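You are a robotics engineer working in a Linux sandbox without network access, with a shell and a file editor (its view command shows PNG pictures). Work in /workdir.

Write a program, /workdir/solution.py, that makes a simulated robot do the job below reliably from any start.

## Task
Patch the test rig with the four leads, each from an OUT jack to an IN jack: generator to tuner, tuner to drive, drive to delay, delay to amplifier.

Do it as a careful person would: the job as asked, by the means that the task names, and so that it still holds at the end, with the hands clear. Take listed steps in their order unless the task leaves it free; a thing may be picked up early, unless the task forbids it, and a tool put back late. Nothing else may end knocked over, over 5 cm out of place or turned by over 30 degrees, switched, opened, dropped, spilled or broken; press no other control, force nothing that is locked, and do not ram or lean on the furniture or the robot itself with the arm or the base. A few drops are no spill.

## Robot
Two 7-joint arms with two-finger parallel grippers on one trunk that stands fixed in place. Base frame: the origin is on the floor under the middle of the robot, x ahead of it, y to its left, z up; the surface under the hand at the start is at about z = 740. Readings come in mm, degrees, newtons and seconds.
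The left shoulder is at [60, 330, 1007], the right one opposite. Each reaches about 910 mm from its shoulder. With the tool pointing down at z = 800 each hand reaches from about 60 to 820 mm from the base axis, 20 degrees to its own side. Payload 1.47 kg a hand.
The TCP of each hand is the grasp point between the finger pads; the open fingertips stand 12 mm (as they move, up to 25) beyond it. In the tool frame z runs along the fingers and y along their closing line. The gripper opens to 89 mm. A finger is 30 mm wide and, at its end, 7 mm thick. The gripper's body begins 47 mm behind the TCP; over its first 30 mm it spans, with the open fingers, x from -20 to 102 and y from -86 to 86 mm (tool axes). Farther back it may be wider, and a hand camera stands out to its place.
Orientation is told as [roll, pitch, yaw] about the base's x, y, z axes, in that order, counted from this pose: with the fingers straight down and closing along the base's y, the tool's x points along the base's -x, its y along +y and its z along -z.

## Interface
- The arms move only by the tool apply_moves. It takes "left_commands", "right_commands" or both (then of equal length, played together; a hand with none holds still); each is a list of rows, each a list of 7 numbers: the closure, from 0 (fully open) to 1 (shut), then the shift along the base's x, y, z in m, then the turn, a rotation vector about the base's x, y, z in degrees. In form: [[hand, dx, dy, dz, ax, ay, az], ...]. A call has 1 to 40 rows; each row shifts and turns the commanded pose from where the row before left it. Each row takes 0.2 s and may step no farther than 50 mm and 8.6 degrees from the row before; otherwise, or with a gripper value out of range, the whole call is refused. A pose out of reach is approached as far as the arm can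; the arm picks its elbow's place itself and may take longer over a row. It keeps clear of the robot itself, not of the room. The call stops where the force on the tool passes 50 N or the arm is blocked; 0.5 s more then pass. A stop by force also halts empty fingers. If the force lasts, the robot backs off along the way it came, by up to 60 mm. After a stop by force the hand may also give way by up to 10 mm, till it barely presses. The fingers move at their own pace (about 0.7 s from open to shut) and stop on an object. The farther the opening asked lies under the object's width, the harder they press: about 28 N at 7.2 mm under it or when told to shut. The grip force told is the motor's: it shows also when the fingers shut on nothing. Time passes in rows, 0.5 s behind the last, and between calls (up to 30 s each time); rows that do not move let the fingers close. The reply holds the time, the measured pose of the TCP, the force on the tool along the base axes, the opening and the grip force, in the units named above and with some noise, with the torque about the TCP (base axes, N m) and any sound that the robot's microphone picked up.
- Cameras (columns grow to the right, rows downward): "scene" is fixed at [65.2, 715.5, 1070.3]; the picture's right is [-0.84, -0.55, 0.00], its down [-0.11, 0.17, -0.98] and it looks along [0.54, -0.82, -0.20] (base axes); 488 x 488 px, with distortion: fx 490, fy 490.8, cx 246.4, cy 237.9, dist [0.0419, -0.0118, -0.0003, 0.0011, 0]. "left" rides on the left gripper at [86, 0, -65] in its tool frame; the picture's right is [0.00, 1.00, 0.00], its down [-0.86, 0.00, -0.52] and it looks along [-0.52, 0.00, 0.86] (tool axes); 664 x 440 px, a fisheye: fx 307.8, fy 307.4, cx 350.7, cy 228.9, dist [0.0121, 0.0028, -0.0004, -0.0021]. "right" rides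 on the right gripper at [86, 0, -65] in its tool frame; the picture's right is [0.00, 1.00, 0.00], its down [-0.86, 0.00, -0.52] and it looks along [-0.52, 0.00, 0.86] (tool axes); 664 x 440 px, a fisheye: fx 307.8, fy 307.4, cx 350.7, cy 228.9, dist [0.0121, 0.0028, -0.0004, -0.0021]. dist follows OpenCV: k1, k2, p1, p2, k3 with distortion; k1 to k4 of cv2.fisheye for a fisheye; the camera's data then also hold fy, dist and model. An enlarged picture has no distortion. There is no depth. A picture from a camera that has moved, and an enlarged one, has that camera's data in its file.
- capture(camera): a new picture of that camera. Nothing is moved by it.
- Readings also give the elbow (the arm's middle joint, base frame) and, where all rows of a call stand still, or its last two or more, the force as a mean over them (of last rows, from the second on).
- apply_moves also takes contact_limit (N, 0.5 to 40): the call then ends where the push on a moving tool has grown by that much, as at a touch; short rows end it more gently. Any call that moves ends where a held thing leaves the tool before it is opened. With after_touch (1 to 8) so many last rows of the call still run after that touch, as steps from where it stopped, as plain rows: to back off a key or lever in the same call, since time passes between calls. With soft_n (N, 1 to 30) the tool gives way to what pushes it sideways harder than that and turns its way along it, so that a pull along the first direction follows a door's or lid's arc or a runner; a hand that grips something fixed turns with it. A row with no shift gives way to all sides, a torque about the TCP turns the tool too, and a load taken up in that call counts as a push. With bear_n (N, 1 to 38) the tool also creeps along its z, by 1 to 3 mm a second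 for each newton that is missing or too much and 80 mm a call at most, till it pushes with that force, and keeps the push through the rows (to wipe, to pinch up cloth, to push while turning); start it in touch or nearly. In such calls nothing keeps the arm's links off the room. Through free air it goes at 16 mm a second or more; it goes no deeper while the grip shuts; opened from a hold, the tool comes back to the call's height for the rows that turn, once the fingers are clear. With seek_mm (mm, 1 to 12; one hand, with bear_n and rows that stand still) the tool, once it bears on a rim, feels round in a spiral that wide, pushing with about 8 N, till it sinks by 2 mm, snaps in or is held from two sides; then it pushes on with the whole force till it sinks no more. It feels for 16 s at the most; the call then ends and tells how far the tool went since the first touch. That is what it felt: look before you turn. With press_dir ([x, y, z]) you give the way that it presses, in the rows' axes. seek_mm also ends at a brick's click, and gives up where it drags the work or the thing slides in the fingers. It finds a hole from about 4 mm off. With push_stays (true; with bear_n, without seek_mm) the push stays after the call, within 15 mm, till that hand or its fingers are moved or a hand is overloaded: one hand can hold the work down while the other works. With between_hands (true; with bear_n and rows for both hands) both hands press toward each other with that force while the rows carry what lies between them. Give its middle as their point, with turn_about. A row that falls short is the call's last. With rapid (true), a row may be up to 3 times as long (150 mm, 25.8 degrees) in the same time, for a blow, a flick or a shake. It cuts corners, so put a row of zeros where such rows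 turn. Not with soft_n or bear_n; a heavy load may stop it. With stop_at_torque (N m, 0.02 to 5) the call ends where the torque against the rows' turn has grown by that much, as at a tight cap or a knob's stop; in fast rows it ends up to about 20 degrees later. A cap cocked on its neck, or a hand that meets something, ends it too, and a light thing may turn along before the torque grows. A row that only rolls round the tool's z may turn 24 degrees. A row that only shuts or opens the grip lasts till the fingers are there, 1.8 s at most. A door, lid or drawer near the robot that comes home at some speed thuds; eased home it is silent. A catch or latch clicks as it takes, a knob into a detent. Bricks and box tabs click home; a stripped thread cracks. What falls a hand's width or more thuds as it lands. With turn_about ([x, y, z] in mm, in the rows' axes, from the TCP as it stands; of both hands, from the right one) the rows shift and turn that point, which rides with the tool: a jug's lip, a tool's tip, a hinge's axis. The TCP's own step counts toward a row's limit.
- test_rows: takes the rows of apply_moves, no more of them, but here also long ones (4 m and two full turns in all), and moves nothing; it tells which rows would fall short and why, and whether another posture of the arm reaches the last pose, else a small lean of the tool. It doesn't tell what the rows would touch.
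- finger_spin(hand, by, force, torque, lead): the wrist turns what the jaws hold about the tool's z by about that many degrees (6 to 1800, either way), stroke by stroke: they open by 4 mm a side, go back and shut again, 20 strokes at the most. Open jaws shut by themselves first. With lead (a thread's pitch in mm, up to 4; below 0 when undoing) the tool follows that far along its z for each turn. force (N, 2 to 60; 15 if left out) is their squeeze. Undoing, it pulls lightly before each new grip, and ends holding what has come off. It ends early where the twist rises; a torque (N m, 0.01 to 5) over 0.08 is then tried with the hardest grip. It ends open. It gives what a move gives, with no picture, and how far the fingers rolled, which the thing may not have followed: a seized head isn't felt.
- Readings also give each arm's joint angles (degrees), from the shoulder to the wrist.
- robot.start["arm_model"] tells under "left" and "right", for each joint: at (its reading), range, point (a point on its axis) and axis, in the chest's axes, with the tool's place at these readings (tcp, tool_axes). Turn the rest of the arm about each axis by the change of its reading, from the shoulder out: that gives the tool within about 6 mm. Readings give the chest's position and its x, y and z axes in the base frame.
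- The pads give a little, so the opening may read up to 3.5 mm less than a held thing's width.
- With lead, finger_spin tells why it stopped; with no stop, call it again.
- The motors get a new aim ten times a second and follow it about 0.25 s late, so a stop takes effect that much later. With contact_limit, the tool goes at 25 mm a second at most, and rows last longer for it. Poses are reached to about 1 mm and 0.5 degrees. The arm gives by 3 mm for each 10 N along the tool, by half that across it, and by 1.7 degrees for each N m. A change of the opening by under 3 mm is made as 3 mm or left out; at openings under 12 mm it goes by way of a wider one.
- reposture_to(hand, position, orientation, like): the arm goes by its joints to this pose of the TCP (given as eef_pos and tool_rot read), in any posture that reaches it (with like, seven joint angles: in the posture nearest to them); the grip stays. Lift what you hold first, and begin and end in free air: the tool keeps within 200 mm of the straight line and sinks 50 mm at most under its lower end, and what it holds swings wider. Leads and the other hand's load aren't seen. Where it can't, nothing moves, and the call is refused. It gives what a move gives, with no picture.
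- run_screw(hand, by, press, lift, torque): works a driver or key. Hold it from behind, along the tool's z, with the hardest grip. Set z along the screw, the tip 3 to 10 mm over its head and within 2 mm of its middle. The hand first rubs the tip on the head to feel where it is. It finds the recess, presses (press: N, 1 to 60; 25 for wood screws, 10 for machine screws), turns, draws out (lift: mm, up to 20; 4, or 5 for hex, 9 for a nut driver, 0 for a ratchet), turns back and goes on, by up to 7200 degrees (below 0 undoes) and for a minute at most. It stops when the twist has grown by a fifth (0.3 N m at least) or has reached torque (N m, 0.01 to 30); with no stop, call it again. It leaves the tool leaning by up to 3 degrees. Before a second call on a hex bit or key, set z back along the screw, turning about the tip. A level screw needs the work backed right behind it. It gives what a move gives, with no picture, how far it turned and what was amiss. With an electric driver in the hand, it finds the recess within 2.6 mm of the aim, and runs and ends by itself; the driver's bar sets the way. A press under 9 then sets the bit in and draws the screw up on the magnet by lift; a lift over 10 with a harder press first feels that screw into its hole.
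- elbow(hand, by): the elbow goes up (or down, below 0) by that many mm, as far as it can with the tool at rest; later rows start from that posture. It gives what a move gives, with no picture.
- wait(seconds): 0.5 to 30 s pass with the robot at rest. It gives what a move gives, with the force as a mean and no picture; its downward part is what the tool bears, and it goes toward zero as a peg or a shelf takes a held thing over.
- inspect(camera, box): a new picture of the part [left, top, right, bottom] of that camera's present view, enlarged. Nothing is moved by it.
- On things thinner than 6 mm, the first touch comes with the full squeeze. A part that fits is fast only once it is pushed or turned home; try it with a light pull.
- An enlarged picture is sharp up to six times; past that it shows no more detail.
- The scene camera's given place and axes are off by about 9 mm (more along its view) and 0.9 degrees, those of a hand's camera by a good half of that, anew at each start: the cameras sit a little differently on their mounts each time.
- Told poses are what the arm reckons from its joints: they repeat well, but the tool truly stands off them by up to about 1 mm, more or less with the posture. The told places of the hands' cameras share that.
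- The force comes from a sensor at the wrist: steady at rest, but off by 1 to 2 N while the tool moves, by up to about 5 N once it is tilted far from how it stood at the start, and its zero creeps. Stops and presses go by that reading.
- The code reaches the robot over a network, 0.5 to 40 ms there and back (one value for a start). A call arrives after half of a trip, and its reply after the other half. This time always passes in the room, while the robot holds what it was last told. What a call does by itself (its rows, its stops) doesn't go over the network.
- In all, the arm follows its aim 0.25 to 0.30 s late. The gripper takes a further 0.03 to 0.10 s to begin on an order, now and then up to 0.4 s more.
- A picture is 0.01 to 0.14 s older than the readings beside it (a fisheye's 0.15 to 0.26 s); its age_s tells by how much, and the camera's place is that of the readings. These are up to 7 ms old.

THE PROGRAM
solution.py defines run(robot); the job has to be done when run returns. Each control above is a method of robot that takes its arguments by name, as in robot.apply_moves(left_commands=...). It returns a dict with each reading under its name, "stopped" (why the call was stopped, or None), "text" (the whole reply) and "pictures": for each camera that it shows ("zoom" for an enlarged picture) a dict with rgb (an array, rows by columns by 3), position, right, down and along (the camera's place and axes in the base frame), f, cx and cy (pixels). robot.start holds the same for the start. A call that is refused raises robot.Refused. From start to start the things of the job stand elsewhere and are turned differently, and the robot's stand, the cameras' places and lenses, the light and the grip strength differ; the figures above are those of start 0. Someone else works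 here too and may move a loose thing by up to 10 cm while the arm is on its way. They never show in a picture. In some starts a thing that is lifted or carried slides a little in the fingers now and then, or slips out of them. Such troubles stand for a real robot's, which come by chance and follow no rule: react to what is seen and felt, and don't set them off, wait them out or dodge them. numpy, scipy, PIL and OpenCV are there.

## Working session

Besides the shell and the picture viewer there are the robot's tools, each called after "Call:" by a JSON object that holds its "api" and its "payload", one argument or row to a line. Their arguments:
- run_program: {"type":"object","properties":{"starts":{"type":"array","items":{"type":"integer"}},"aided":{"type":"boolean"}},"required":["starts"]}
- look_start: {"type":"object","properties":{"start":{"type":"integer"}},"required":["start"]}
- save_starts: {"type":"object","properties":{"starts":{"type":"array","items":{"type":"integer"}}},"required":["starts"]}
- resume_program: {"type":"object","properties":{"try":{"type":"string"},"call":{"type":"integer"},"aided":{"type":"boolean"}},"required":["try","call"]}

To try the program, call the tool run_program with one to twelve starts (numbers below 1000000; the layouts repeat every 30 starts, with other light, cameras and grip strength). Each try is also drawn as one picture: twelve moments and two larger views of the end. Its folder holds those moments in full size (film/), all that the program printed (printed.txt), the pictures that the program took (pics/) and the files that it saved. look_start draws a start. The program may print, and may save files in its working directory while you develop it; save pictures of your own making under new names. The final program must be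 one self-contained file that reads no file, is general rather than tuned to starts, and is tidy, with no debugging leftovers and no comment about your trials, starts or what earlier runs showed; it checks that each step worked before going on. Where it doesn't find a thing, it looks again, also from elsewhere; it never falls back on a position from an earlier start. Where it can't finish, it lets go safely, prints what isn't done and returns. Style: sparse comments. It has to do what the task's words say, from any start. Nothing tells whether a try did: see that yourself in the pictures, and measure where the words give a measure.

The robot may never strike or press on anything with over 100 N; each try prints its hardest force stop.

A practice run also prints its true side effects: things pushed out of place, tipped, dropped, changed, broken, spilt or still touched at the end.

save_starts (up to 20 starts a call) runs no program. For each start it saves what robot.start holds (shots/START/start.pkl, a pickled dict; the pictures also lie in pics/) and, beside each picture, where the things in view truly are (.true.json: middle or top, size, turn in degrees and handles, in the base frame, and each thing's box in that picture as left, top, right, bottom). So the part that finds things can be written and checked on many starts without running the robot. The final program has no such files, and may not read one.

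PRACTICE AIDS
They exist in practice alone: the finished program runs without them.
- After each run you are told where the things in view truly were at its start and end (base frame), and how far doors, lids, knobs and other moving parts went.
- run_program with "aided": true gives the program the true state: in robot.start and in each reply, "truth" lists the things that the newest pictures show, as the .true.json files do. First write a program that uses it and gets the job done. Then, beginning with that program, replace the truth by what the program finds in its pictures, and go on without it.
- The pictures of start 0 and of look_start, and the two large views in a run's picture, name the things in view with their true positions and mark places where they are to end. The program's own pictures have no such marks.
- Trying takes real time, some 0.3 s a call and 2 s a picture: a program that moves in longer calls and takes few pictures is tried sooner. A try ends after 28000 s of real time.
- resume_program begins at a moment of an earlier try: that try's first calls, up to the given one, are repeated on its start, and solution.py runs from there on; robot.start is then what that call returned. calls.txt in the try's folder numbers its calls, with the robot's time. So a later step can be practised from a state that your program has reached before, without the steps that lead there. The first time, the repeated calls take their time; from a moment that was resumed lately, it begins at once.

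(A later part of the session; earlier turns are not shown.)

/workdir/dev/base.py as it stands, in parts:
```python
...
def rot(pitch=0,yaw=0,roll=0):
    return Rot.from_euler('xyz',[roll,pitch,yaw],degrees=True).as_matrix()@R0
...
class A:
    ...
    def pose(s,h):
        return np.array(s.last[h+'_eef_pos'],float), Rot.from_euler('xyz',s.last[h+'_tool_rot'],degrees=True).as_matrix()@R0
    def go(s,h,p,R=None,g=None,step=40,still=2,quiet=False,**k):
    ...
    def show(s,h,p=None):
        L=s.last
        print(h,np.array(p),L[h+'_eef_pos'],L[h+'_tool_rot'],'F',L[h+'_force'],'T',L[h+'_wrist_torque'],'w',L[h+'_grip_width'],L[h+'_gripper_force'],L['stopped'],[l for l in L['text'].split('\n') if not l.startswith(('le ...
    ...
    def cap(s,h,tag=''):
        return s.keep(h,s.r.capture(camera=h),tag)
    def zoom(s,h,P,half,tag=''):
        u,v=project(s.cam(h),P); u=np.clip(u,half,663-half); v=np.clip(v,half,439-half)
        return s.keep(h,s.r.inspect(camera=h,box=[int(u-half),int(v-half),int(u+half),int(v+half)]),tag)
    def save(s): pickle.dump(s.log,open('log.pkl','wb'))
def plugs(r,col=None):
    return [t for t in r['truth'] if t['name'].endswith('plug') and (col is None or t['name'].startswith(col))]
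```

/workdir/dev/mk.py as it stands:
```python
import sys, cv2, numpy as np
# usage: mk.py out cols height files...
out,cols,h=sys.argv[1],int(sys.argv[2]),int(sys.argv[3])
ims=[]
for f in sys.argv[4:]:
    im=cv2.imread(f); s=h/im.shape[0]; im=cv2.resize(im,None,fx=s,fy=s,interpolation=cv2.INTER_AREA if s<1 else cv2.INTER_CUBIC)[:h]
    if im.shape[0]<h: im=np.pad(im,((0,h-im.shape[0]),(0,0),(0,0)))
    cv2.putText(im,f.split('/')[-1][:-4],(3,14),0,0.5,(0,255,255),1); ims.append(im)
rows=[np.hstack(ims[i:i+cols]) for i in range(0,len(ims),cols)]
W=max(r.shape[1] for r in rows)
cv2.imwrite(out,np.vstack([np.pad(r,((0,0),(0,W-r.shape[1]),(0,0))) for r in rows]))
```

Call:
{"api": "run_program", "payload": {
  "starts": [0],
  "aided": true
}}

```text
start 0: the program ran to its end; ended at 55 s after 34 calls; force stops 0; side effects: green patch b is still touched; picture: runs/006_start0/film.png
truly, at the start (base frame, mm): red patch lead middle [519.0, 227.0, 743.0]; red plug middle [640.0, 202.0, 747.0], turned -118.0 degrees; red plug middle [607.0, 140.0, 747.0], turned -118.0 degrees; yellow patch lead middle [485.0, 40.0, 743.0]; yellow plug middle [604.0, 74.0, 747.0], turned -90.0 degrees; yellow plug middle [604.0, 4.0, 747.0], turned -90.0 degrees; green patch lead middle [515.0, -131.0, 743.0]; green plug middle [625.0, -75.0, 747.0], turned -80.0 degrees; green plug middle [637.0, -144.0, 747.0], turned -79.0 degrees; purple patch lead middle [484.0, -276.0, 743.0]; purple plug middle [583.0, -203.0, 747.0], turned -70.0 degrees; purple plug middle [608.0, -268.0, 747.0], turned -70.0 degrees; cedar brace middle [520.0, 341.0, 745.0], turned 0.0 degrees; cedar brace middle [520.0, 383.0, 745.0], turned 0.0 degrees
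truly, at the end (base frame, mm): red patch lead middle [519.0, 227.0, 743.0]; red plug middle [640.0, 202.0, 747.0], turned -118.0 degrees; red plug middle [607.0, 140.0, 747.0], turned -118.0 degrees; yellow patch lead middle [485.0, 40.0, 743.0]; yellow plug middle [604.0, 74.0, 747.0], turned -90.0 degrees; yellow plug middle [604.0, 4.0, 747.0], turned -90.0 degrees; green patch lead middle [512.0, -131.0, 754.0]; green plug middle [625.0, -75.0, 747.0], turned -80.0 degrees; green plug middle [629.0, -144.0, 786.0], turned -79.0 degrees; purple patch lead middle [484.0, -276.0, 743.0]; purple plug middle [583.0, -203.0, 747.0], turned -70.0 degrees; purple plug middle [608.0, -268.0, 747.0], turned -70.0 degrees; cedar brace middle [520.0, 341.0, 745.0], turned 0.0 degrees; cedar brace middle [520.0, 383.0, 745.0], turned 0.0 degrees
l got ["right joints allow a turn about the tool's z of: [360.0, -30.0]", "stopped in row 11 (right hand): the force on the tool changed by as much as was asked; the commanded pose now lies on the row's line, as far along as the tool got"]
right None [520.4, -399.6, 766.4] [0.0, -9.9, -0.2] F [-0.6, 0.5, 0.5] T [-0.06, -0.1, -0.01] w 40.2 0.1 None []
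right [ 520 -400  745] [519.8, -401.1, 767.4] [0.1, -9.8, -0.2] F [-0.6, 0.5, 0.3] T [-0.07, -0.07, -0.01] w 25.0 0.1 stopped in row 11 (right hand): the force on the tool changed by as much as was asked; the commanded pose now lies on the row's line, as far along as the tool got ["right joints allow a turn about the tool's z of: [360.0, -30.0]", "stopped in row 11 (right hand): the force on the tool changed by as much as was asked; the commanded pose now lies on the row's line, as far along as the tool got"]
right None [519.8, -401.1, 767.4] [0.1, -9.9, -0.2] F [-0.5, 0.4, 0.2] T [-0.06, -0.06, -0.01] w 25.0 0.1 None []
right [ 520 -400  745] [520.0, -399.3, 767.5] [0.1, -10.0, -0.1] F [-0.5, 0.4, 0.6] T [-0.08, -0.07, -0.01] w 13.7 0.1 stopped in row 11 (right hand): the force on the tool changed by as much as was asked; the commanded pose now lies on the row's line, as far along as the tool got ["right joints allow a turn about the tool's z of: [360.0, -30.0]", "stopped in row 11 (right hand): the force on the tool changed by as much as was asked; the commanded pose now lies on the row's line, as far along as the tool got"]
right None [519.9, -399.2, 767.5] [0.1, -10.0, -0.1] F [-0.7, 0.5, 0.6] T [-0.08, -0.09, -0.01] w 13.7 0.0 None []
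right [ 622.49 -146.82  802.76] [622.3, -146.4, 802.7] [-0.1, -10.0, 11.0] F [-0.6, 1.1, -0.1] T [-0.15, -0.09, -0.03] w 29.6 0.0 None ["right joints allow a turn about the tool's z of: [330.0, -40.0]"]
right [ 621.73 -146.97  767.19] [621.3, -146.6, 766.9] [-0.1, -10.0, 11.0] F [0.6, 0.9, 1.5] T [-0.02, -0.01, -0.03] w 30.0 0.4 None ["right joints allow a turn about the tool's z of: [320.0, -40.0]"]
right [ 621.73 -146.97  767.19] [621.0, -146.3, 767.1] [0.0, -9.9, 11.0] F [-1.6, 1.2, 2.5] T [0.02, 0.01, -0.02] w 14.0 27.7 None ["right joints allow a turn about the tool's z of: [320.0, -40.0]"]
right [ 611.73 -146.97  807.19] [611.7, -147.0, 806.7] [-0.1, -10.0, 11.0] F [-0.9, 0.8, 0.0] T [-0.13, -0.13, -0.03] w 14.0 27.6 None ["right joints allow a turn about the tool's z of: [330.0, -40.0]"]
   truth [([625.0, -75.0, 747.0], 10.0, 90), ([629.0, -144.0, 786.0], 11.0, 90)]
```

```bash
cd /workdir; grep None runs/006_start0/printed.txt | cut -c1-120 | head -8; cd runs/006_start0/pics; Z=($(ls *zoom.png)); python3 /workdir/dev/mk.py /workdir/dev/v.png 4 460 $(ls *right.png | tail -1) ${Z[@]}
```

```text
right None [520.2, -399.9, 761.1] [0.0, 0.0, 0.0] F [-0.3, 0.6, 0.3] T [-0.08, -0.04, 0.0] w 60.1 0.0 None []
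right None [519.9, -400.7, 764.3] [0.0, 0.0, 0.0] F [0.0, 0.6, 0.3] T [-0.1, -0.02, 0.0] w 40.2 0.1 None []
right None [519.8, -399.7, 765.1] [0.0, 0.0, 0.0] F [-0.4, 1.1, 0.6] T [-0.15, -0.05, 0.0] w 25.0 0.0 None []
right None [520.2, -398.9, 765.2] [0.0, 0.0, 0.0] F [-0.3, 0.7, 0.7] T [-0.09, -0.04, 0.0] w 14.0 0.0 None []
right None [520.3, -401.2, 763.4] [0.0, -9.9, -0.2] F [-0.5, 0.6, 0.3] T [-0.08, -0.05, -0.01] w 60.1 0.1 None []
right None [520.4, -399.6, 766.4] [0.0, -9.9, -0.2] F [-0.6, 0.5, 0.5] T [-0.06, -0.1, -0.01] w 40.2 0.1 None []
right None [519.8, -401.1, 767.4] [0.1, -9.9, -0.2] F [-0.5, 0.4, 0.2] T [-0.06, -0.06, -0.01] w 25.0 0.1 None []
right None [519.9, -399.2, 767.5] [0.1, -10.0, -0.1] F [-0.7, 0.5, 0.6] T [-0.08, -0.09, -0.01] w 13.7 0.0 None []
```

View /workdir/dev/v.png

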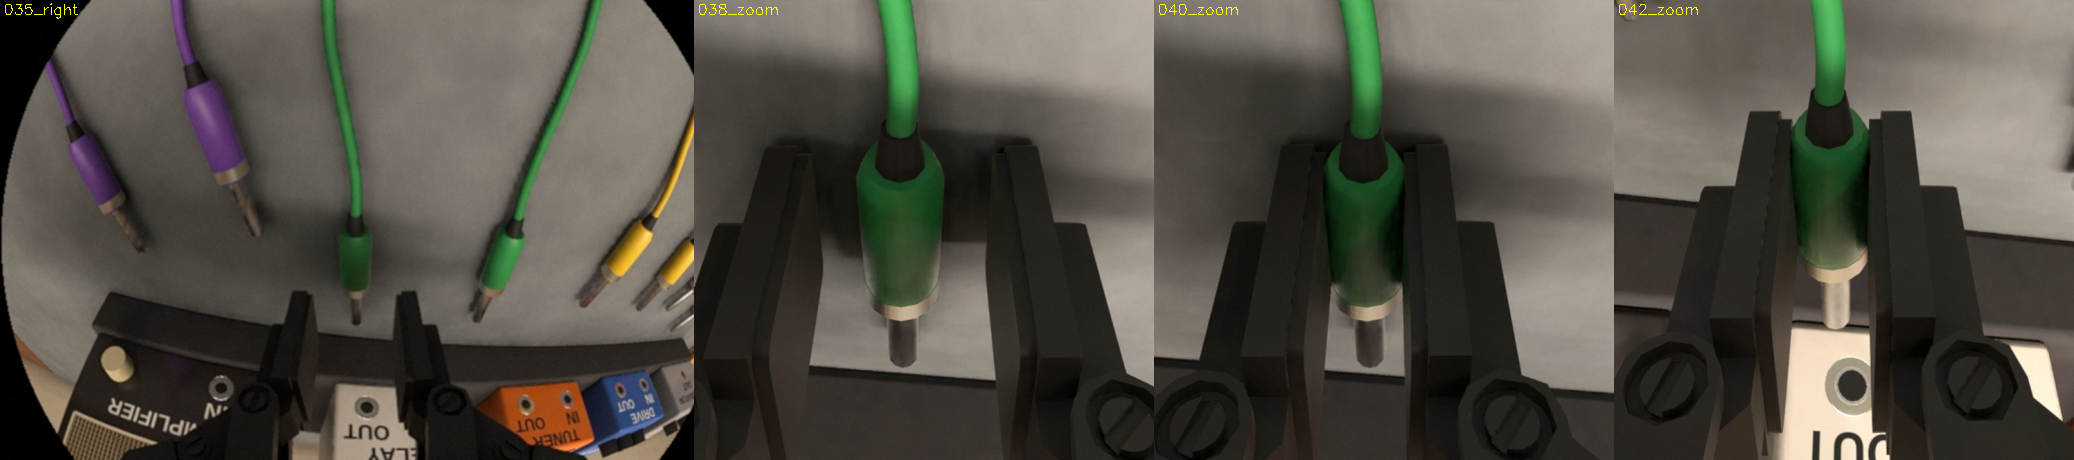

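```bash
cd /workdir; sed -i "s/L\['stopped'\],\[l for l in L\['text'\].split('\\\\n') if not l.startswith(('left_','right_','time','chest'))\]/[l[:150] for l in L['text'].split('\\\\n') if not l.startswith(('left_','right_','time','chest','left joints','right joints'))]/" dev/base.py; grep -n "def show" -A3 dev/base.py | tail -2; cat dev/base.py > solution.py; cat >> solution.py <<'E'
def tr(a,col):
    r=a.r.capture(camera='scene')
    print('   truth',[(t['centre'],t['yaw']+90,t['tilt']) for t in plugs(r,col)])
    return r
def run(robot):
    a=A(robot); h='right'; a.g[h]=1
    a.cmd[h]=(np.array([611.73,-146.97,807.19]),rot(-10,11))
    J=np.array([700.2,-124,787.5]); R=rot(-10,0); d=np.array([1.,0,0])
    tcp=lambda depth,off=(0,0,0): J+d*depth-50*d-R[:,2]*20.7+off
    a.go(h,tcp(-12),R,step=10)
    a.zoom(h,J,45,'pre'); tr(a,'green')
    a.go(h,tcp(-3),R,step=10)
    a.zoom(h,J,45,'pre')
    for dep in (0,2,4,7,10,14,18,22,25,28,30,32,34,36):
        a.go(h,tcp(dep),R,step=2,still=3)
        if a.last['stopped'] or abs(a.last['right_force'][0])>38: break
    a.zoom(h,J,60,'in'); tr(a,'green')
    a.save()
E
```

```text
35-        print(h,np.array(p),L[h+'_eef_pos'],L[h+'_tool_rot'],'F',L[h+'_force'],'T',L[h+'_wrist_torque'],'w',L[h+'_grip_width'],L[h+'_gripper_force'],[l[:150] for l in L['text'].split('\n') if not l.startswith(('left_','right_','time','chest','left joints','right joints'))])
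36-    def cam(s,h):
```

Call:
{"api": "resume_program", "payload": {
  "try": "runs/006_start0",
  "call": 34,
  "aided": true
}}

```text
start 0: the program ran to its end; ended at 79 s after 21 calls; force stops 0; side effects: green patch b is still touched; picture: runs/007_start0/film.png
truly, at the start (base frame, mm): red patch lead middle [519.0, 227.0, 743.0]; red plug middle [640.0, 202.0, 747.0], turned -118.0 degrees; red plug middle [607.0, 140.0, 747.0], turned -118.0 degrees; yellow patch lead middle [485.0, 40.0, 743.0]; yellow plug middle [604.0, 74.0, 747.0], turned -90.0 degrees; yellow plug middle [604.0, 4.0, 747.0], turned -90.0 degrees; green patch lead middle [515.0, -131.0, 743.0]; green plug middle [625.0, -75.0, 747.0], turned -80.0 degrees; green plug middle [637.0, -144.0, 747.0], turned -79.0 degrees; purple patch lead middle [484.0, -276.0, 743.0]; purple plug middle [583.0, -203.0, 747.0], turned -70.0 degrees; purple plug middle [608.0, -268.0, 747.0], turned -70.0 degrees; cedar brace middle [520.0, 341.0, 745.0], turned 0.0 degrees; cedar brace middle [520.0, 383.0, 745.0], turned 0.0 degrees
truly, at the end (base frame, mm): red patch lead middle [519.0, 227.0, 743.0]; red plug middle [640.0, 202.0, 747.0], turned -118.0 degrees; red plug middle [607.0, 140.0, 747.0], turned -118.0 degrees; yellow patch lead middle [485.0, 40.0, 743.0]; yellow plug middle [604.0, 74.0, 747.0], turned -90.0 degrees; yellow plug middle [604.0, 4.0, 747.0], turned -90.0 degrees; green patch lead middle [541.0, -120.0, 754.0]; green plug middle [625.0, -71.0, 747.0], turned -86.0 degrees; green plug middle [681.0, -125.0, 787.0], turned -90.0 degrees; purple patch lead middle [484.0, -276.0, 743.0]; purple plug middle [583.0, -203.0, 747.0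], turned -70.0 degrees; purple plug middle [608.0, -268.0, 747.0], turned -70.0 degrees; cedar brace middle [520.0, 341.0, 745.0], turned 0.0 degrees; cedar brace middle [520.0, 383.0, 745.0], turned 0.0 degrees
right [ 634.61 -124.    807.89] [634.2, -123.7, 807.0] [0.2, -9.9, 0.0] F [-0.4, 0.7, -0.6] T [-0.11, -0.07, -0.02] w 14.0 28.0 []
   truth [([624.0, -72.0, 747.0], 10.0, 90), ([651.0, -123.0, 787.0], 0.0, 90)]
right [ 643.61 -124.    807.89] [643.4, -124.0, 807.5] [0.2, -9.9, 0.0] F [-0.7, 0.5, -0.6] T [-0.08, -0.11, -0.02] w 14.0 27.4 []
right [ 646.61 -124.    807.89] [645.9, -124.0, 807.9] [0.1, -9.9, -0.1] F [-0.8, -0.1, -0.6] T [-0.11, -0.04, -0.05] w 14.0 28.1 []
right [ 648.61 -124.    807.89] [646.4, -124.2, 807.7] [0.0, -9.7, -0.2] F [-5.2, -1.3, 1.0] T [-0.16, 0.0, -0.12] w 14.0 27.9 []
right [ 650.61 -124.    807.89] [650.7, -125.4, 807.6] [0.1, -10.0, -0.3] F [0.6, -1.6, 0.4] T [-0.17, -0.08, -0.15] w 14.0 28.0 []
right [ 653.61 -124.    807.89] [652.8, -125.5, 807.7] [0.0, -9.9, -0.3] F [-1.5, -2.6, 1.0] T [-0.15, -0.07, -0.17] w 14.0 27.9 []
right [ 656.61 -124.    807.89] [655.0, -125.5, 807.7] [-0.1, -9.8, -0.4] F [-4.9, -4.4, 2.2] T [-0.17, -0.06, -0.25] w 14.0 28.4 []
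right [ 660.61 -124.    807.89] [656.3, -125.5, 807.7] [-0.2, -9.6, -0.4] F [-10.6, -5.8, 4.7] T [-0.17, -0.04, -0.28] w 14.0 27.9 []
right [ 664.61 -124.    807.89] [659.9, -125.4, 807.7] [-0.2, -9.3, -0.3] F [-12.7, -5.7, 4.5] T [-0.22, 0.08, -0.26] w 14.0 27.7 []
right [ 668.61 -124.    807.89] [663.1, -125.5, 807.9] [-0.3, -9.2, -0.2] F [-13.7, -5.9, 5.6] T [-0.25, 0.19, -0.24] w 14.0 28.3 []
right [ 671.61 -124.    807.89] [663.3, -125.4, 808.1] [-0.5, -8.9, -0.2] F [-21.7, -8.9, 8.2] T [-0.3, 0.24, -0.28] w 14.0 27.8 []
right [ 674.61 -124.    807.89] [664.3, -125.4, 808.1] [-0.6, -8.7, -0.2] F [-25.8, -9.9, 10.8] T [-0.4, 0.3, -0.35] w 14.0 28.2 []
right [ 676.61 -124.    807.89] [665.2, -125.4, 807.7] [-0.7, -8.4, -0.3] F [-29.7, -11.3, 11.7] T [-0.42, 0.4, -0.37] w 14.0 27.5 []
right [ 678.61 -124.    807.89] [666.4, -125.4, 807.6] [-0.6, -8.2, -0.2] F [-30.8, -11.2, 11.0] T [-0.36, 0.41, -0.33] w 13.7 28.1 []
right [ 680.61 -124.    807.89] [666.5, -125.4, 807.6] [-0.7, -8.2, -0.2] F [-34.0, -12.0, 12.3] T [-0.4, 0.45, -0.35] w 13.7 28.3 []
right [ 682.61 -124.    807.89] [667.4, -125.4, 807.5] [-0.8, -7.8, -0.2] F [-37.4, -13.0, 13.3] T [-0.43, 0.54, -0.39] w 13.7 28.0 []
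   truth [([625.0, -71.0, 747.0], 4.0, 90), ([681.0, -125.0, 787.0], 0.0, 91)]
```

```bash
cd /workdir; cat runs/007_start0/calls.txt | head -8; cat dev/base.py > solution.py; cat >> solution.py <<'E'
def tr(a,col):
    r=a.r.capture(camera='scene')
    print('   truth',[(t['centre'],t['yaw']+90,t['tilt']) for t in plugs(r,col)])
    return r
def run(robot):
    a=A(robot); h='right'; a.g[h]=1
    a.cmd[h]=(np.array([611.73,-146.97,807.19]),rot(-10,11))
    J=np.array([700.2,-124,787.5]); R=rot(-10,0); d=np.array([1.,0,0])
    tcp=lambda depth,off=(0,0,0): J+d*depth-50*d-R[:,2]*20.7+off
    a.go(h,tcp(-12),R,step=10)
    a.go(h,tcp(-3),R,step=10)
    t0=a.last['time']
    a.last=robot.apply_moves(right_commands=[[1,0,0,0,0,0,0]]*5,bear_n=30,seek_mm=4,press_dir=[1,0,0])
    a.show(h); print(a.last['time']-t0, a.last['text'].split('chest axes')[1])
    tr(a,'green')
    a.last=robot.wait(seconds=.5); a.show(h)
    a.zoom(h,J,60,'in')
    for i in range(2):
        t0=a.last['time']
        a.last=robot.apply_moves(right_commands=[[1,0,0,0,0,0,0]]*10,bear_n=30,soft_n=2,press_dir=[1,0,0])
        a.show(h); print(a.last['time']-t0, a.last['text'].split('chest axes')[1])
        tr(a,'green')
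    a.zoom(h,J,60,'in')
    a.save()
E
```

```text
1 3.2 s apply_moves
2 6.4 s apply_moves
3 7.4 s wait
4 9.0 s apply_moves
5 12.0 s apply_moves
6 13.1 s wait
7 14.6 s apply_moves
8 17.5 s apply_moves
```

Call:
{"api": "resume_program", "payload": {
  "try": "runs/006_start0",
  "call": 34,
  "aided": true
}}

```text
start 0: the program ran to its end; ended at 71 s after 11 calls; force stops 0; side effects: green patch b is still touched; picture: runs/008_start0/film.png
truly, at the start (base frame, mm): red patch lead middle [519.0, 227.0, 743.0]; red plug middle [640.0, 202.0, 747.0], turned -118.0 degrees; red plug middle [607.0, 140.0, 747.0], turned -118.0 degrees; yellow patch lead middle [485.0, 40.0, 743.0]; yellow plug middle [604.0, 74.0, 747.0], turned -90.0 degrees; yellow plug middle [604.0, 4.0, 747.0], turned -90.0 degrees; green patch lead middle [515.0, -131.0, 743.0]; green plug middle [625.0, -75.0, 747.0], turned -80.0 degrees; green plug middle [637.0, -144.0, 747.0], turned -79.0 degrees; purple patch lead middle [484.0, -276.0, 743.0]; purple plug middle [583.0, -203.0, 747.0], turned -70.0 degrees; purple plug middle [608.0, -268.0, 747.0], turned -70.0 degrees; cedar brace middle [520.0, 341.0, 745.0], turned 0.0 degrees; cedar brace middle [520.0, 383.0, 745.0], turned 0.0 degrees
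truly, at the end (base frame, mm): red patch lead middle [519.0, 227.0, 743.0]; red plug middle [640.0, 202.0, 747.0], turned -118.0 degrees; red plug middle [607.0, 140.0, 747.0], turned -118.0 degrees; yellow patch lead middle [485.0, 40.0, 743.0]; yellow plug middle [604.0, 74.0, 747.0], turned -90.0 degrees; yellow plug middle [604.0, 4.0, 747.0], turned -90.0 degrees; green patch lead middle [548.0, -122.0, 758.0]; green plug middle [627.0, -69.0, 747.0], turned -86.0 degrees; green plug middle [692.0, -126.0, 788.0], turned -90.0 degrees; purple patch lead middle [484.0, -276.0, 743.0]; purple plug middle [583.0, -203.0, 747.0], turned -70.0 degrees; purple plug middle [608.0, -268.0, 747.0], turned -70.0 degrees; cedar brace middle [520.0, 341.0, 745.0], turned 0.0 degrees; cedar brace middle [520.0, 383.0, 745.0], turned 0.0 degrees
right [ 634.61 -124.    807.89] [633.8, -124.2, 807.6] [0.1, -9.8, 0.2] F [-0.5, 0.6, -0.7] T [-0.1, -0.09, -0.02] w 14.0 28.0 []
right [ 643.61 -124.    807.89] [643.2, -124.6, 807.3] [0.1, -9.8, 0.2] F [-0.7, 0.8, -0.3] T [-0.12, -0.11, -0.02] w 14.0 27.7 []
right None [680.3, -124.6, 811.3] [-2.9, -0.5, -0.2] F [-1.3, -0.9, 0.3] T [-0.05, 0.04, -0.03] w 14.0 28.3 ['the right tool went since the first touch: [24.5, 1.0, 4.0]', 'heard: snap', 'stopped in row 5 (right hand): it sank and bears again, or is held from two sides; the commanded pose is now the measured one']
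6.299999999999997 : [[1.0, 0.0, 0.0001], [0.0, 1.0, 0.0], [-0.0001, 0.0, 1.0]]
heard: snap
stopped in row 5 (right hand): it sank and bears again, or is held from two sides; the commanded pose is now the measured one
   truth [([627.0, -69.0, 747.0], 4.0, 90), ([692.0, -126.0, 788.0], 0.0, 89)]
right None [680.2, -124.5, 811.3] [-2.9, -0.5, -0.2] F [-0.4, 0.0, -0.1] T [-0.06, -0.04, -0.02] w 14.0 27.8 []
right None [682.5, -124.0, 811.6] [-4.0, 3.4, -0.5] F [-29.2, -1.7, 1.7] T [-0.14, 0.52, -0.13] w 14.0 27.5 []
2.5999999999999943 : [[1.0, 0.0, 0.0007], [0.0, 1.0, 0.0], [-0.0007, 0.0, 1.0]]
   truth [([627.0, -69.0, 747.0], 4.0, 90), ([692.0, -126.0, 788.0], 0.0, 89)]
right None [682.7, -124.0, 811.6] [-4.0, 3.6, -0.4] F [-29.7, -0.6, 0.4] T [-0.12, 0.52, -0.07] w 14.0 28.1 []
2.5 : [[1.0, 0.0, 0.0007], [0.0, 1.0, 0.0], [-0.0007, 0.0, 1.0]]
   truth [([627.0, -69.0, 747.0], 4.0, 90), ([692.0, -126.0, 788.0], 0.0, 90)]
```

```bash
cd /workdir; cat dev/base.py > solution.py; cat >> solution.py <<'E'
def tr(a,col):
    r=a.r.capture(camera='scene')
    print('   truth',[(t['centre'],t['yaw']+90,t['tilt']) for t in plugs(r,col)])
    return r
def run(robot):
    a=A(robot); h='right'; a.g[h]=1
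    a.cmd[h]=(np.array([611.73,-146.97,807.19]),rot(-10,11))
    J=np.array([700.2,-125.5,787.7]); R=rot(-10,0); d=np.array([1.,0,0])
    tcp=lambda depth,off=(0,0,0): J+d*depth-50*d-R[:,2]*20.7+off
    a.go(h,tcp(-12),R,step=10,quiet=True)
    for off in ((0,0,0),(0,1,0),(0,2,0),(0,3,0),(0,-1,0),(0,-2,0),(0,-3,0),(0,0,1),(0,0,2),(0,0,3),(0,0,-1),(0,0,-2),(0,0,-3)):
        a.go(h,tcp(-4,off),R,step=10,quiet=True)
        a.go(h,tcp(8,off),R,step=1,still=0,contact_limit=5,quiet=True)
        print(off,'depth',np.array(a.last['right_eef_pos'])-tcp(0),a.last['right_force'],a.last['right_wrist_torque'],a.last['stopped'] is not None)
        a.go(h,tcp(-4,off),R,step=4,quiet=True)
    tr(a,'green')
    a.go(h,tcp(-3),R,step=10)
    t0=a.last['time']
    a.last=robot.apply_moves(right_commands=[[1,0,0,0,0,0,0]]*5,bear_n=30,seek_mm=4,press_dir=[1,0,0],turn_about=list(map(float,R[:,2]*20.7+50*d)))
    a.show(h); print(a.last['time']-t0)
    tr(a,'green')
    a.save()
E
```

```text
(no output)
```

Call:
{"api": "resume_program", "payload": {
  "try": "runs/006_start0",
  "call": 34,
  "aided": true
}}

```text
start 0: the program ran to its end; ended at 132 s after 44 calls; force stops 0; side effects: green patch b is still touched; picture: runs/009_start0/film.png
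truly, at the start (base frame, mm): red patch lead middle [519.0, 227.0, 743.0]; red plug middle [640.0, 202.0, 747.0], turned -118.0 degrees; red plug middle [607.0, 140.0, 747.0], turned -118.0 degrees; yellow patch lead middle [485.0, 40.0, 743.0]; yellow plug middle [604.0, 74.0, 747.0], turned -90.0 degrees; yellow plug middle [604.0, 4.0, 747.0], turned -90.0 degrees; green patch lead middle [515.0, -131.0, 743.0]; green plug middle [625.0, -75.0, 747.0], turned -80.0 degrees; green plug middle [637.0, -144.0, 747.0], turned -79.0 degrees; purple patch lead middle [484.0, -276.0, 743.0]; purple plug middle [583.0, -203.0, 747.0], turned -70.0 degrees; purple plug middle [608.0, -268.0, 747.0], turned -70.0 degrees; cedar brace middle [520.0, 341.0, 745.0], turned 0.0 degrees; cedar brace middle [520.0, 383.0, 745.0], turned 0.0 degrees
truly, at the end (base frame, mm): red patch lead middle [519.0, 227.0, 743.0]; red plug middle [640.0, 202.0, 747.0], turned -118.0 degrees; red plug middle [607.0, 140.0, 747.0], turned -118.0 degrees; yellow patch lead middle [485.0, 40.0, 743.0]; yellow plug middle [604.0, 74.0, 747.0], turned -90.0 degrees; yellow plug middle [604.0, 4.0, 747.0], turned -90.0 degrees; green patch lead middle [549.0, -122.0, 757.0]; green plug middle [629.0, -66.0, 747.0], turned -84.0 degrees; green plug middle [692.0, -126.0, 788.0], turned -90.0 degrees; purple patch lead middle [484.0, -276.0, 743.0]; purple plug middle [583.0, -203.0, 747.0], turned -70.0 degrees; purple plug middle [608.0, -268.0, 747.0], turned -70.0 degrees; cedar brace middle [520.0, 341.0, 745.0], turned 0.0 degrees; cedar brace middle [520.0, 383.0, 745.0], turned 0.0 degrees
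(0, 0, 0) depth [ 7.69  0.1  -0.49] [-0.8, -1.2, 0.5] [-0.1, -0.09, -0.09] False
(0, 1, 0) depth [ 7.59  0.2  -0.89] [-1.5, -2.7, 1.1] [-0.11, -0.07, -0.17] False
(0, 2, 0) depth [-0.21  1.3  -1.19] [-0.8, 0.2, 0.1] [-0.07, -0.09, -0.02] True
(0, 3, 0) depth [-1.71  4.2   0.01] [-0.6, 0.6, 0.4] [-0.1, -0.04, -0.02] True
(0, -1, 0) depth [ 7.69 -0.9   0.71] [-1.6, 1.8, -0.2] [-0.11, -0.12, 0.03] False
(0, -2, 0) depth [ 7.69 -1.2   0.81] [-1.6, 2.9, 0.3] [-0.01, -0.02, 0.13] False
(0, -3, 0) depth [ 7.59 -1.3   1.21] [-1.8, 3.4, 0.1] [-0.05, -0.09, 0.13] False
(0, 0, 1) depth [ 7.39 -0.6   1.51] [-1.4, -0.5, 0.5] [-0.17, -0.04, -0.11] False
(0, 0, 2) depth [ 7.99 -0.5   2.31] [-1.8, -0.3, 0.9] [-0.1, -0.04, -0.06] False
(0, 0, 3) depth [ 7.49 -0.4   3.11] [-3.3, -0.6, 0.0] [-0.12, -0.04, -0.08] False
(0, 0, -1) depth [-1.81 -0.2  -0.79] [-0.7, 0.0, 0.0] [-0.02, -0.05, 0.0] True
(0, 0, -2) depth [-2.01  0.4  -1.89] [-0.6, 0.8, -0.1] [-0.12, -0.06, -0.03] True
(0, 0, -3) depth [-1.51 -0.4  -3.39] [-0.6, 0.6, 0.1] [-0.09, -0.05, -0.02] True
   truth [([625.0, -71.0, 747.0], 6.0, 90), ([659.0, -125.0, 784.0], 0.0, 90)]
right [ 643.61 -125.5   808.09] [643.8, -125.6, 808.9] [0.1, -9.9, 0.0] F [-0.4, 0.7, -0.3] T [-0.1, -0.07, -0.02] w 14.0 27.6 []
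right None [676.4, -126.2, 810.3] [-0.1, -7.0, 0.5] F [-1.0, 0.1, -0.3] T [-0.03, 0.02, -0.04] w 14.0 28.4 ['the right tool went since the first touch: [20.6, -0.4, 1.7]', 'heard: snap', 'stopped in row 5 (right hand): it sank and bears again, or is held from two sides; the commanded pose is now the measured one']
8.099999999999994
   truth [([629.0, -66.0, 747.0], 6.0, 90), ([692.0, -126.0, 788.0], 0.0, 90)]
```

```bash
cd /workdir; cat dev/base.py > solution.py; cat >> solution.py <<'E'
def run(robot):
    a=A(robot)
    for h,sg in (('right',-1),('left',1)):
        a.go(h,[420,sg*280,1000],rot(),g=0,quiet=True)
    for h,sg in (('right',-1),('left',1)):
        a.go(h,[370,sg*200,850],rot(5),quiet=True)
        p,R=a.pose(h)
        for s in (-1,1): a.zoom(h,p+R@[15,s*49,12],55,'finger')
        a.go(h,[500,sg*130,930],rot(-25),quiet=True); a.cap(h,'rig0'); a.zoom(h,[700,sg*130,788],165,'rig0')
        a.go(h,[590,sg*40,860],rot(-25),quiet=True); a.zoom(h,[700,sg*40,788],150,'rig1')
        a.go(h,[590,sg*200,860],rot(-25),quiet=True); a.zoom(h,[700,sg*200,788],150,'rig2')
        a.go(h,[570,sg*130,1000],rot(10),quiet=True); a.cap(h,'top'); a.zoom(h,[570,sg*130,745],165,'top')
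        a.go(h,[420,sg*280,1000],rot(),g=0,quiet=True)
    a.save()
E
```

```text
(no output)
```

Call:
{"api": "run_program", "payload": {
  "starts": [2,3,5,7,12,15,21,24],
  "aided": true
}}

```text
start 2: the program ran to its end; ended at 28 s after 30 calls; force stops 0; side effects: none; picture: runs/010_start2/film.png
truly, at the start (base frame, mm): red patch lead middle [491.0, 61.0, 743.0]; red plug middle [604.0, 108.0, 747.0], turned -84.0 degrees; red plug middle [612.0, 39.0, 747.0], turned -84.0 degrees; yellow patch lead middle [507.0, -101.0, 743.0]; yellow plug middle [616.0, -43.0, 747.0], turned -78.0 degrees; yellow plug middle [630.0, -111.0, 747.0], turned -78.0 degrees; green patch lead middle [479.0, -200.0, 743.0]; green plug middle [598.0, -165.0, 747.0], turned -90.0 degrees; green plug middle [598.0, -235.0, 747.0], turned -90.0 degrees; purple patch lead middle [425.0, -369.0, 743.0]; purple plug middle [506.0, -277.0, 747.0], turned -57.0 degrees; purple plug middle [543.0, -335.0, 747.0], turned -57.0 degrees; cedar brace middle [520.0, 241.0, 745.0], turned 0.0 degrees; cedar brace middle [520.0, 283.0, 745.0], turned 0.0 degrees; cedar brace middle [600.0, 241.0, 745.0], turned 0.0 degrees; finger brace middle [520.0, 325.0, 746.0], turned 0.0 degrees
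truly, at the end (base frame, mm): red patch lead middle [491.0, 61.0, 743.0]; red plug middle [604.0, 108.0, 747.0], turned -84.0 degrees; red plug middle [612.0, 39.0, 747.0], turned -84.0 degrees; yellow patch lead middle [507.0, -101.0, 743.0]; yellow plug middle [616.0, -43.0, 747.0], turned -78.0 degrees; yellow plug middle [630.0, -111.0, 747.0], turned -78.0 degrees; green patch lead middle [479.0, -200.0, 743.0]; green plug middle [598.0, -165.0, 747.0], turned -90.0 degrees; green plug middle [598.0, -235.0, 747.0], turned -90.0 degrees; purple patch lead middle [425.0, -369.0, 743.0]; purple plug middle [506.0, -277.0, 747.0], turned -57.0 degrees; purple plug middle [543.0, -335.0, 747.0], turned -57.0 degrees; cedar brace middle [520.0, 283.0, 745.0], turned 0.0 degrees; cedar brace middle [520.0, 241.0, 745.0], turned 0.0 degrees; finger brace middle [520.0, 325.0, 746.0], turned 0.0 degrees; finger brace middle [520.0, 365.0, 746.0], turned 0.0 degrees

start 3: the program ran to its end; ended at 28 s after 30 calls; force stops 0; side effects: none; picture: runs/010_start3/film.png
truly, at the start (base frame, mm): red patch lead middle [517.0, 273.0, 743.0]; red plug middle [640.0, 284.0, 747.0], turned -101.0 degrees; red plug middle [626.0, 215.0, 747.0], turned -101.0 degrees; yellow patch lead middle [485.0, 133.0, 743.0]; yellow plug middle [601.0, 174.0, 747.0], turned -87.0 degrees; yellow plug middle [605.0, 104.0, 747.0], turned -87.0 degrees; green patch lead middle [501.0, -29.0, 744.0]; green plug middle [603.0, 34.0, 747.0], turned -78.0 degrees; green plug middle [618.0, -34.0, 747.0], turned -78.0 degrees; purple patch lead middle [401.0, -74.0, 744.0]; purple plug middle [523.0, -55.0, 748.0], turned -98.0 degrees; purple plug middle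 [513.0, -125.0, 747.0], turned -98.0 degrees; cedar brace middle [520.0, 391.0, 745.0], turned 0.0 degrees; cedar brace middle [520.0, 433.0, 745.0], turned 0.0 degrees; cedar brace middle [600.0, 391.0, 745.0], turned 0.0 degrees; cedar brace middle [600.0, 433.0, 745.0], turned 0.0 degrees
truly, at the end (base frame, mm): red patch lead middle [517.0, 273.0, 743.0]; red plug middle [640.0, 284.0, 747.0], turned -101.0 degrees; red plug middle [626.0, 215.0, 747.0], turned -101.0 degrees; yellow patch lead middle [485.0, 133.0, 743.0]; yellow plug middle [601.0, 174.0, 747.0], turned -87.0 degrees; yellow plug middle [605.0, 104.0, 747.0], turned -87.0 degrees; green patch lead middle [501.0, -29.0, 744.0]; green plug middle [603.0, 34.0, 747.0], turned -78.0 degrees; green plug middle [618.0, -34.0, 747.0], turned -78.0 degrees; purple patch lead middle [401.0, -74.0, 744.0]; purple plug middle [523.0, -55.0, 748.0], turned -98.0 degrees; purple plug middle [513.0, -125.0, 747.0], turned -98.0 degrees; cedar brace middle [520.0, 391.0, 745.0], turned 0.0 degrees; cedar brace middle [520.0, 433.0, 745.0], turned 0.0 degrees; cedar brace middle [600.0, 391.0, 745.0], turned 0.0 degrees; finger brace middle [520.0, 475.0, 746.0], turned 0.0 degrees

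start 5: the program ran to its end; ended at 28 s after 30 calls; force stops 0; side effects: none; picture: runs/010_start5/film.png
truly, at the start (base frame, mm): red patch lead middle [492.0, 247.0, 743.0]; red plug middle [615.0, 245.0, 747.0], turned -107.0 degrees; red plug middle [594.0, 178.0, 747.0], turned -107.0 degrees; yellow patch lead middle [477.0, -39.0, 743.0]; yellow plug middle [539.0, 60.0, 747.0], turned -53.0 degrees; yellow plug middle [602.0, 7.0, 747.0], turned -55.0 degrees; green patch lead middle [491.0, -68.0, 746.0]; green plug middle [624.0, -103.0, 747.0], turned -112.0 degrees; green plug middle [570.0, -132.0, 747.0], turned -106.0 degrees; purple patch lead middle [506.0, -264.0, 743.0]; purple plug middle [625.0, -235.0, 747.0], turned -93.0 degrees; purple plug middle [622.0, -305.0, 747.0], turned -93.0 degrees; cedar brace middle [600.0, 341.0, 745.0], turned 0.0 degrees; cedar brace middle [520.0, 341.0, 745.0], turned 0.0 degrees; cedar brace middle [600.0, 383.0, 745.0], turned 0.0 degrees; cedar brace middle [520.0, 383.0, 745.0], turned 0.0 degrees
truly, at the end (base frame, mm): red patch lead middle [492.0, 247.0, 743.0]; red plug middle [615.0, 245.0, 747.0], turned -107.0 degrees; red plug middle [594.0, 178.0, 747.0], turned -107.0 degrees; yellow patch lead middle [477.0, -39.0, 743.0]; yellow plug middle [539.0, 60.0, 747.0], turned -53.0 degrees; yellow plug middle [602.0, 7.0, 747.0], turned -55.0 degrees; green patch lead middle [491.0, -68.0, 746.0]; green plug middle [624.0, -103.0, 747.0], turned -112.0 degrees; green plug middle [570.0, -132.0, 747.0], turned -106.0 degrees; purple patch lead middle [506.0, -264.0, 743.0]; purple plug middle [625.0, -235.0, 747.0], turned -93.0 degrees; purple plug middle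 [622.0, -305.0, 747.0], turned -93.0 degrees; cedar brace middle [520.0, 341.0, 745.0], turned 0.0 degrees; cedar brace middle [520.0, 383.0, 745.0], turned 0.0 degrees; finger brace middle [520.0, 425.0, 746.0], turned 0.0 degrees; cedar brace middle [600.0, 341.0, 745.0], turned 0.0 degrees

start 7: the program ran to its end; ended at 26 s after 30 calls; force stops 0; side effects: none; picture: runs/010_start7/film.png
truly, at the start (base frame, mm): red patch lead middle [515.0, 374.0, 743.0]; red plug middle [633.0, 340.0, 747.0], turned -123.0 degrees; red plug middle [595.0, 281.0, 747.0], turned -123.0 degrees; yellow patch lead middle [485.0, 95.0, 743.0]; yellow plug middle [586.0, 165.0, 747.0], turned -71.0 degrees; yellow plug middle [609.0, 99.0, 747.0], turned -72.0 degrees; green patch lead middle [520.0, -4.0, 743.0]; green plug middle [638.0, 33.0, 747.0], turned -90.0 degrees; green plug middle [638.0, -37.0, 747.0], turned -90.0 degrees; purple patch lead middle [460.0, -189.0, 743.0]; purple plug middle [558.0, -114.0, 747.0], turned -69.0 degrees; purple plug middle [583.0, -179.0, 747.0], turned -69.0 degrees; cedar brace middle [520.0, 441.0, 745.0], turned 0.0 degrees; cedar brace middle [520.0, 483.0, 745.0], turned 0.0 degrees; cedar brace middle [600.0, 441.0, 745.0], turned 0.0 degrees; finger brace middle [520.0, 525.0, 746.0], turned 0.0 degrees
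truly, at the end (base frame, mm): red patch lead middle [515.0, 374.0, 743.0]; red plug middle [633.0, 340.0, 747.0], turned -123.0 degrees; red plug middle [595.0, 281.0, 747.0], turned -123.0 degrees; yellow patch lead middle [485.0, 95.0, 743.0]; yellow plug middle [586.0, 165.0, 747.0], turned -71.0 degrees; yellow plug middle [609.0, 99.0, 747.0], turned -72.0 degrees; green patch lead middle [520.0, -4.0, 743.0]; green plug middle [638.0, 33.0, 747.0], turned -90.0 degrees; green plug middle [638.0, -37.0, 747.0], turned -90.0 degrees; purple patch lead middle [460.0, -189.0, 743.0]; purple plug middle [558.0, -114.0, 747.0], turned -69.0 degrees; purple plug middle [583.0, -179.0, 747.0], turned -69.0 degrees; cedar brace middle [520.0, 441.0, 745.0], turned 0.0 degrees; cedar brace middle [520.0, 483.0, 745.0], turned 0.0 degrees; cedar brace middle [600.0, 441.0, 745.0], turned 0.0 degrees; finger brace middle [520.0, 525.0, 746.0], turned 0.0 degrees

start 12: the program ran to its end; ended at 27 s after 30 calls; force stops 0; side effects: none; picture: runs/010_start12/film.png
truly, at the start (base frame, mm): red patch lead middle [391.0, 101.0, 743.0]; red plug middle [511.0, 129.0, 747.0], turned -93.0 degrees; red plug middle [507.0, 60.0, 747.0], turned -93.0 degrees; yellow patch lead middle [517.0, 111.0, 745.0]; yellow plug middle [638.0, 128.0, 747.0], turned -97.0 degrees; yellow plug middle [630.0, 58.0, 747.0], turned -97.0 degrees; green patch lead middle [522.0, -72.0, 743.0]; green plug middle [642.0, -42.0, 747.0], turned -92.0 degrees; green plug middle [639.0, -112.0, 747.0], turned -92.0 degrees; purple patch lead middle [451.0, -174.0, 743.0]; purple plug middle [569.0, -211.0, 747.0], turned -124.0 degrees; purple plug middle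 [530.0, -269.0, 747.0], turned -124.0 degrees; cedar brace middle [520.0, 341.0, 745.0], turned 0.0 degrees; cedar brace middle [520.0, 383.0, 745.0], turned 0.0 degrees; cedar brace middle [600.0, 341.0, 745.0], turned 0.0 degrees; cedar brace middle [600.0, 383.0, 745.0], turned 0.0 degrees
truly, at the end (base frame, mm): red patch lead middle [391.0, 101.0, 743.0]; red plug middle [511.0, 129.0, 747.0], turned -93.0 degrees; red plug middle [507.0, 60.0, 747.0], turned -93.0 degrees; yellow patch lead middle [517.0, 111.0, 745.0]; yellow plug middle [638.0, 128.0, 747.0], turned -97.0 degrees; yellow plug middle [630.0, 58.0, 747.0], turned -97.0 degrees; green patch lead middle [522.0, -72.0, 743.0]; green plug middle [642.0, -42.0, 747.0], turned -92.0 degrees; green plug middle [639.0, -112.0, 747.0], turned -92.0 degrees; purple patch lead middle [451.0, -174.0, 743.0]; purple plug middle [569.0, -211.0, 747.0], turned -124.0 degrees; purple plug middle [530.0, -269.0, 747.0], turned -124.0 degrees; cedar brace middle [520.0, 341.0, 745.0], turned 0.0 degrees; cedar brace middle [520.0, 383.0, 745.0], turned 0.0 degrees; finger brace middle [520.0, 425.0, 746.0], turned 0.0 degrees; cedar brace middle [600.0, 341.0, 745.0], turned 0.0 degrees

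start 15: the program ran to its end; ended at 27 s after 30 calls; force stops 0; side effects: none; picture: runs/010_start15/film.png
truly, at the start (base frame, mm): red patch lead middle [476.0, 64.0, 746.0]; red plug middle [588.0, 119.0, 747.0], turned -84.0 degrees; red plug middle [594.0, 49.0, 747.0], turned -77.0 degrees; yellow patch lead middle [507.0, -32.0, 744.0]; yellow plug middle [626.0, -15.0, 747.0], turned -98.0 degrees; yellow plug middle [623.0, -82.0, 747.0], turned -96.0 degrees; green patch lead middle [473.0, -176.0, 743.0]; green plug middle [596.0, -173.0, 747.0], turned -105.0 degrees; green plug middle [578.0, -241.0, 747.0], turned -105.0 degrees; purple patch lead middle [455.0, -408.0, 743.0]; purple plug middle [537.0, -315.0, 747.0], turned -58.0 degrees; purple plug middle [574.0, -374.0, 747.0], turned -58.0 degrees; cedar brace middle [520.0, 241.0, 745.0], turned 0.0 degrees; cedar brace middle [520.0, 283.0, 745.0], turned 0.0 degrees; finger brace middle [520.0, 325.0, 746.0], turned 0.0 degrees; cedar brace middle [600.0, 241.0, 745.0], turned 0.0 degrees
truly, at the end (base frame, mm): red patch lead middle [476.0, 64.0, 746.0]; red plug middle [588.0, 119.0, 747.0], turned -84.0 degrees; red plug middle [594.0, 49.0, 747.0], turned -77.0 degrees; yellow patch lead middle [507.0, -32.0, 744.0]; yellow plug middle [626.0, -15.0, 747.0], turned -98.0 degrees; yellow plug middle [623.0, -82.0, 747.0], turned -96.0 degrees; green patch lead middle [473.0, -176.0, 743.0]; green plug middle [596.0, -173.0, 747.0], turned -105.0 degrees; green plug middle [578.0, -241.0, 747.0], turned -105.0 degrees; purple patch lead middle [455.0, -408.0, 743.0]; purple plug middle [537.0, -315.0, 747.0], turned -58.0 degrees; purple plug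 middle [574.0, -374.0, 747.0], turned -58.0 degrees; cedar brace middle [520.0, 283.0, 745.0], turned 0.0 degrees; cedar brace middle [520.0, 241.0, 745.0], turned 0.0 degrees; finger brace middle [520.0, 325.0, 746.0], turned 0.0 degrees; finger brace middle [520.0, 365.0, 746.0], turned 0.0 degrees

start 21: the program ran to its end; ended at 28 s after 30 calls; force stops 0; side effects: none; picture: runs/010_start21/film.png
truly, at the start (base frame, mm): red patch lead middle [514.0, 35.0, 743.0]; red plug middle [618.0, 102.0, 747.0], turned -74.0 degrees; red plug middle [638.0, 35.0, 747.0], turned -74.0 degrees; yellow patch lead middle [473.0, -65.0, 743.0]; yellow plug middle [595.0, -44.0, 747.0], turned -97.0 degrees; yellow plug middle [587.0, -113.0, 747.0], turned -96.0 degrees; green patch lead middle [497.0, -222.0, 743.0]; green plug middle [617.0, -197.0, 747.0], turned -95.0 degrees; green plug middle [612.0, -266.0, 747.0], turned -95.0 degrees; purple patch lead middle [477.0, -359.0, 743.0]; purple plug middle [593.0, -318.0, 747.0], turned -87.0 degrees; purple plug middle [597.0, -388.0, 747.0], turned -87.0 degrees; cedar brace middle [520.0, 241.0, 745.0], turned 0.0 degrees; cedar brace middle [520.0, 283.0, 745.0], turned 0.0 degrees; finger brace middle [520.0, 325.0, 746.0], turned 0.0 degrees; cedar brace middle [600.0, 241.0, 745.0], turned 0.0 degrees
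truly, at the end (base frame, mm): red patch lead middle [514.0, 35.0, 743.0]; red plug middle [618.0, 102.0, 747.0], turned -74.0 degrees; red plug middle [638.0, 35.0, 747.0], turned -74.0 degrees; yellow patch lead middle [473.0, -65.0, 743.0]; yellow plug middle [595.0, -44.0, 747.0], turned -97.0 degrees; yellow plug middle [587.0, -113.0, 747.0], turned -96.0 degrees; green patch lead middle [497.0, -222.0, 743.0]; green plug middle [617.0, -197.0, 747.0], turned -95.0 degrees; green plug middle [612.0, -266.0, 747.0], turned -95.0 degrees; purple patch lead middle [477.0, -359.0, 743.0]; purple plug middle [593.0, -318.0, 747.0], turned -87.0 degrees; purple plug middle [597.0, -388.0, 747.0], turned -87.0 degrees; cedar brace middle [520.0, 283.0, 745.0], turned 0.0 degrees; cedar brace middle [520.0, 241.0, 745.0], turned 0.0 degrees; finger brace middle [520.0, 325.0, 746.0], turned 0.0 degrees; finger brace middle [520.0, 365.0, 746.0], turned 0.0 degrees

start 24: the program ran to its end; ended at 28 s after 30 calls; force stops 0; side effects: none; picture: runs/010_start24/film.png
truly, at the start (base frame, mm): red patch lead middle [481.0, 233.0, 745.0]; red plug middle [600.0, 272.0, 747.0], turned -85.0 degrees; red plug middle [598.0, 205.0, 747.0], turned -90.0 degrees; yellow patch lead middle [515.0, 159.0, 743.0]; yellow plug middle [639.0, 153.0, 747.0], turned -107.0 degrees; yellow plug middle [615.0, 87.0, 747.0], turned -110.0 degrees; green patch lead middle [491.0, -123.0, 743.0]; green plug middle [599.0, -63.0, 747.0], turned -77.0 degrees; green plug middle [614.0, -132.0, 747.0], turned -77.0 degrees; purple patch lead middle [491.0, -228.0, 743.0]; purple plug middle [614.0, -221.0, 747.0], turned -103.0 degrees; purple plug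 middle [598.0, -289.0, 747.0], turned -103.0 degrees; cedar brace middle [520.0, 341.0, 745.0], turned 0.0 degrees; cedar brace middle [520.0, 383.0, 745.0], turned 0.0 degrees; cedar brace middle [600.0, 341.0, 745.0], turned 0.0 degrees; cedar brace middle [600.0, 383.0, 745.0], turned 0.0 degrees
truly, at the end (base frame, mm): red patch lead middle [481.0, 233.0, 745.0]; red plug middle [600.0, 272.0, 747.0], turned -85.0 degrees; red plug middle [598.0, 205.0, 747.0], turned -90.0 degrees; yellow patch lead middle [515.0, 159.0, 743.0]; yellow plug middle [639.0, 153.0, 747.0], turned -107.0 degrees; yellow plug middle [615.0, 87.0, 747.0], turned -110.0 degrees; green patch lead middle [491.0, -123.0, 743.0]; green plug middle [599.0, -63.0, 747.0], turned -77.0 degrees; green plug middle [614.0, -132.0, 747.0], turned -77.0 degrees; purple patch lead middle [491.0, -228.0, 743.0]; purple plug middle [614.0, -221.0, 747.0], turned -103.0 degrees; purple plug middle [598.0, -289.0, 747.0], turned -103.0 degrees; cedar brace middle [520.0, 341.0, 745.0], turned 0.0 degrees; cedar brace middle [520.0, 383.0, 745.0], turned 0.0 degrees; finger brace middle [520.0, 425.0, 746.0], turned 0.0 degrees; cedar brace middle [600.0, 341.0, 745.0], turned 0.0 degrees
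```

```bash
cd /workdir
F=""; for s in 2 7 12; do Z=($(ls runs/010_start$s/pics/*zoom.png)); F="$F ${Z[0]} ${Z[1]} ${Z[2]} ${Z[3]} ${Z[4]} ${Z[5]} ${Z[11]}"; done; python3 dev/mk.py dev/v.png 7 285 $F
```

```text
(no output)
```

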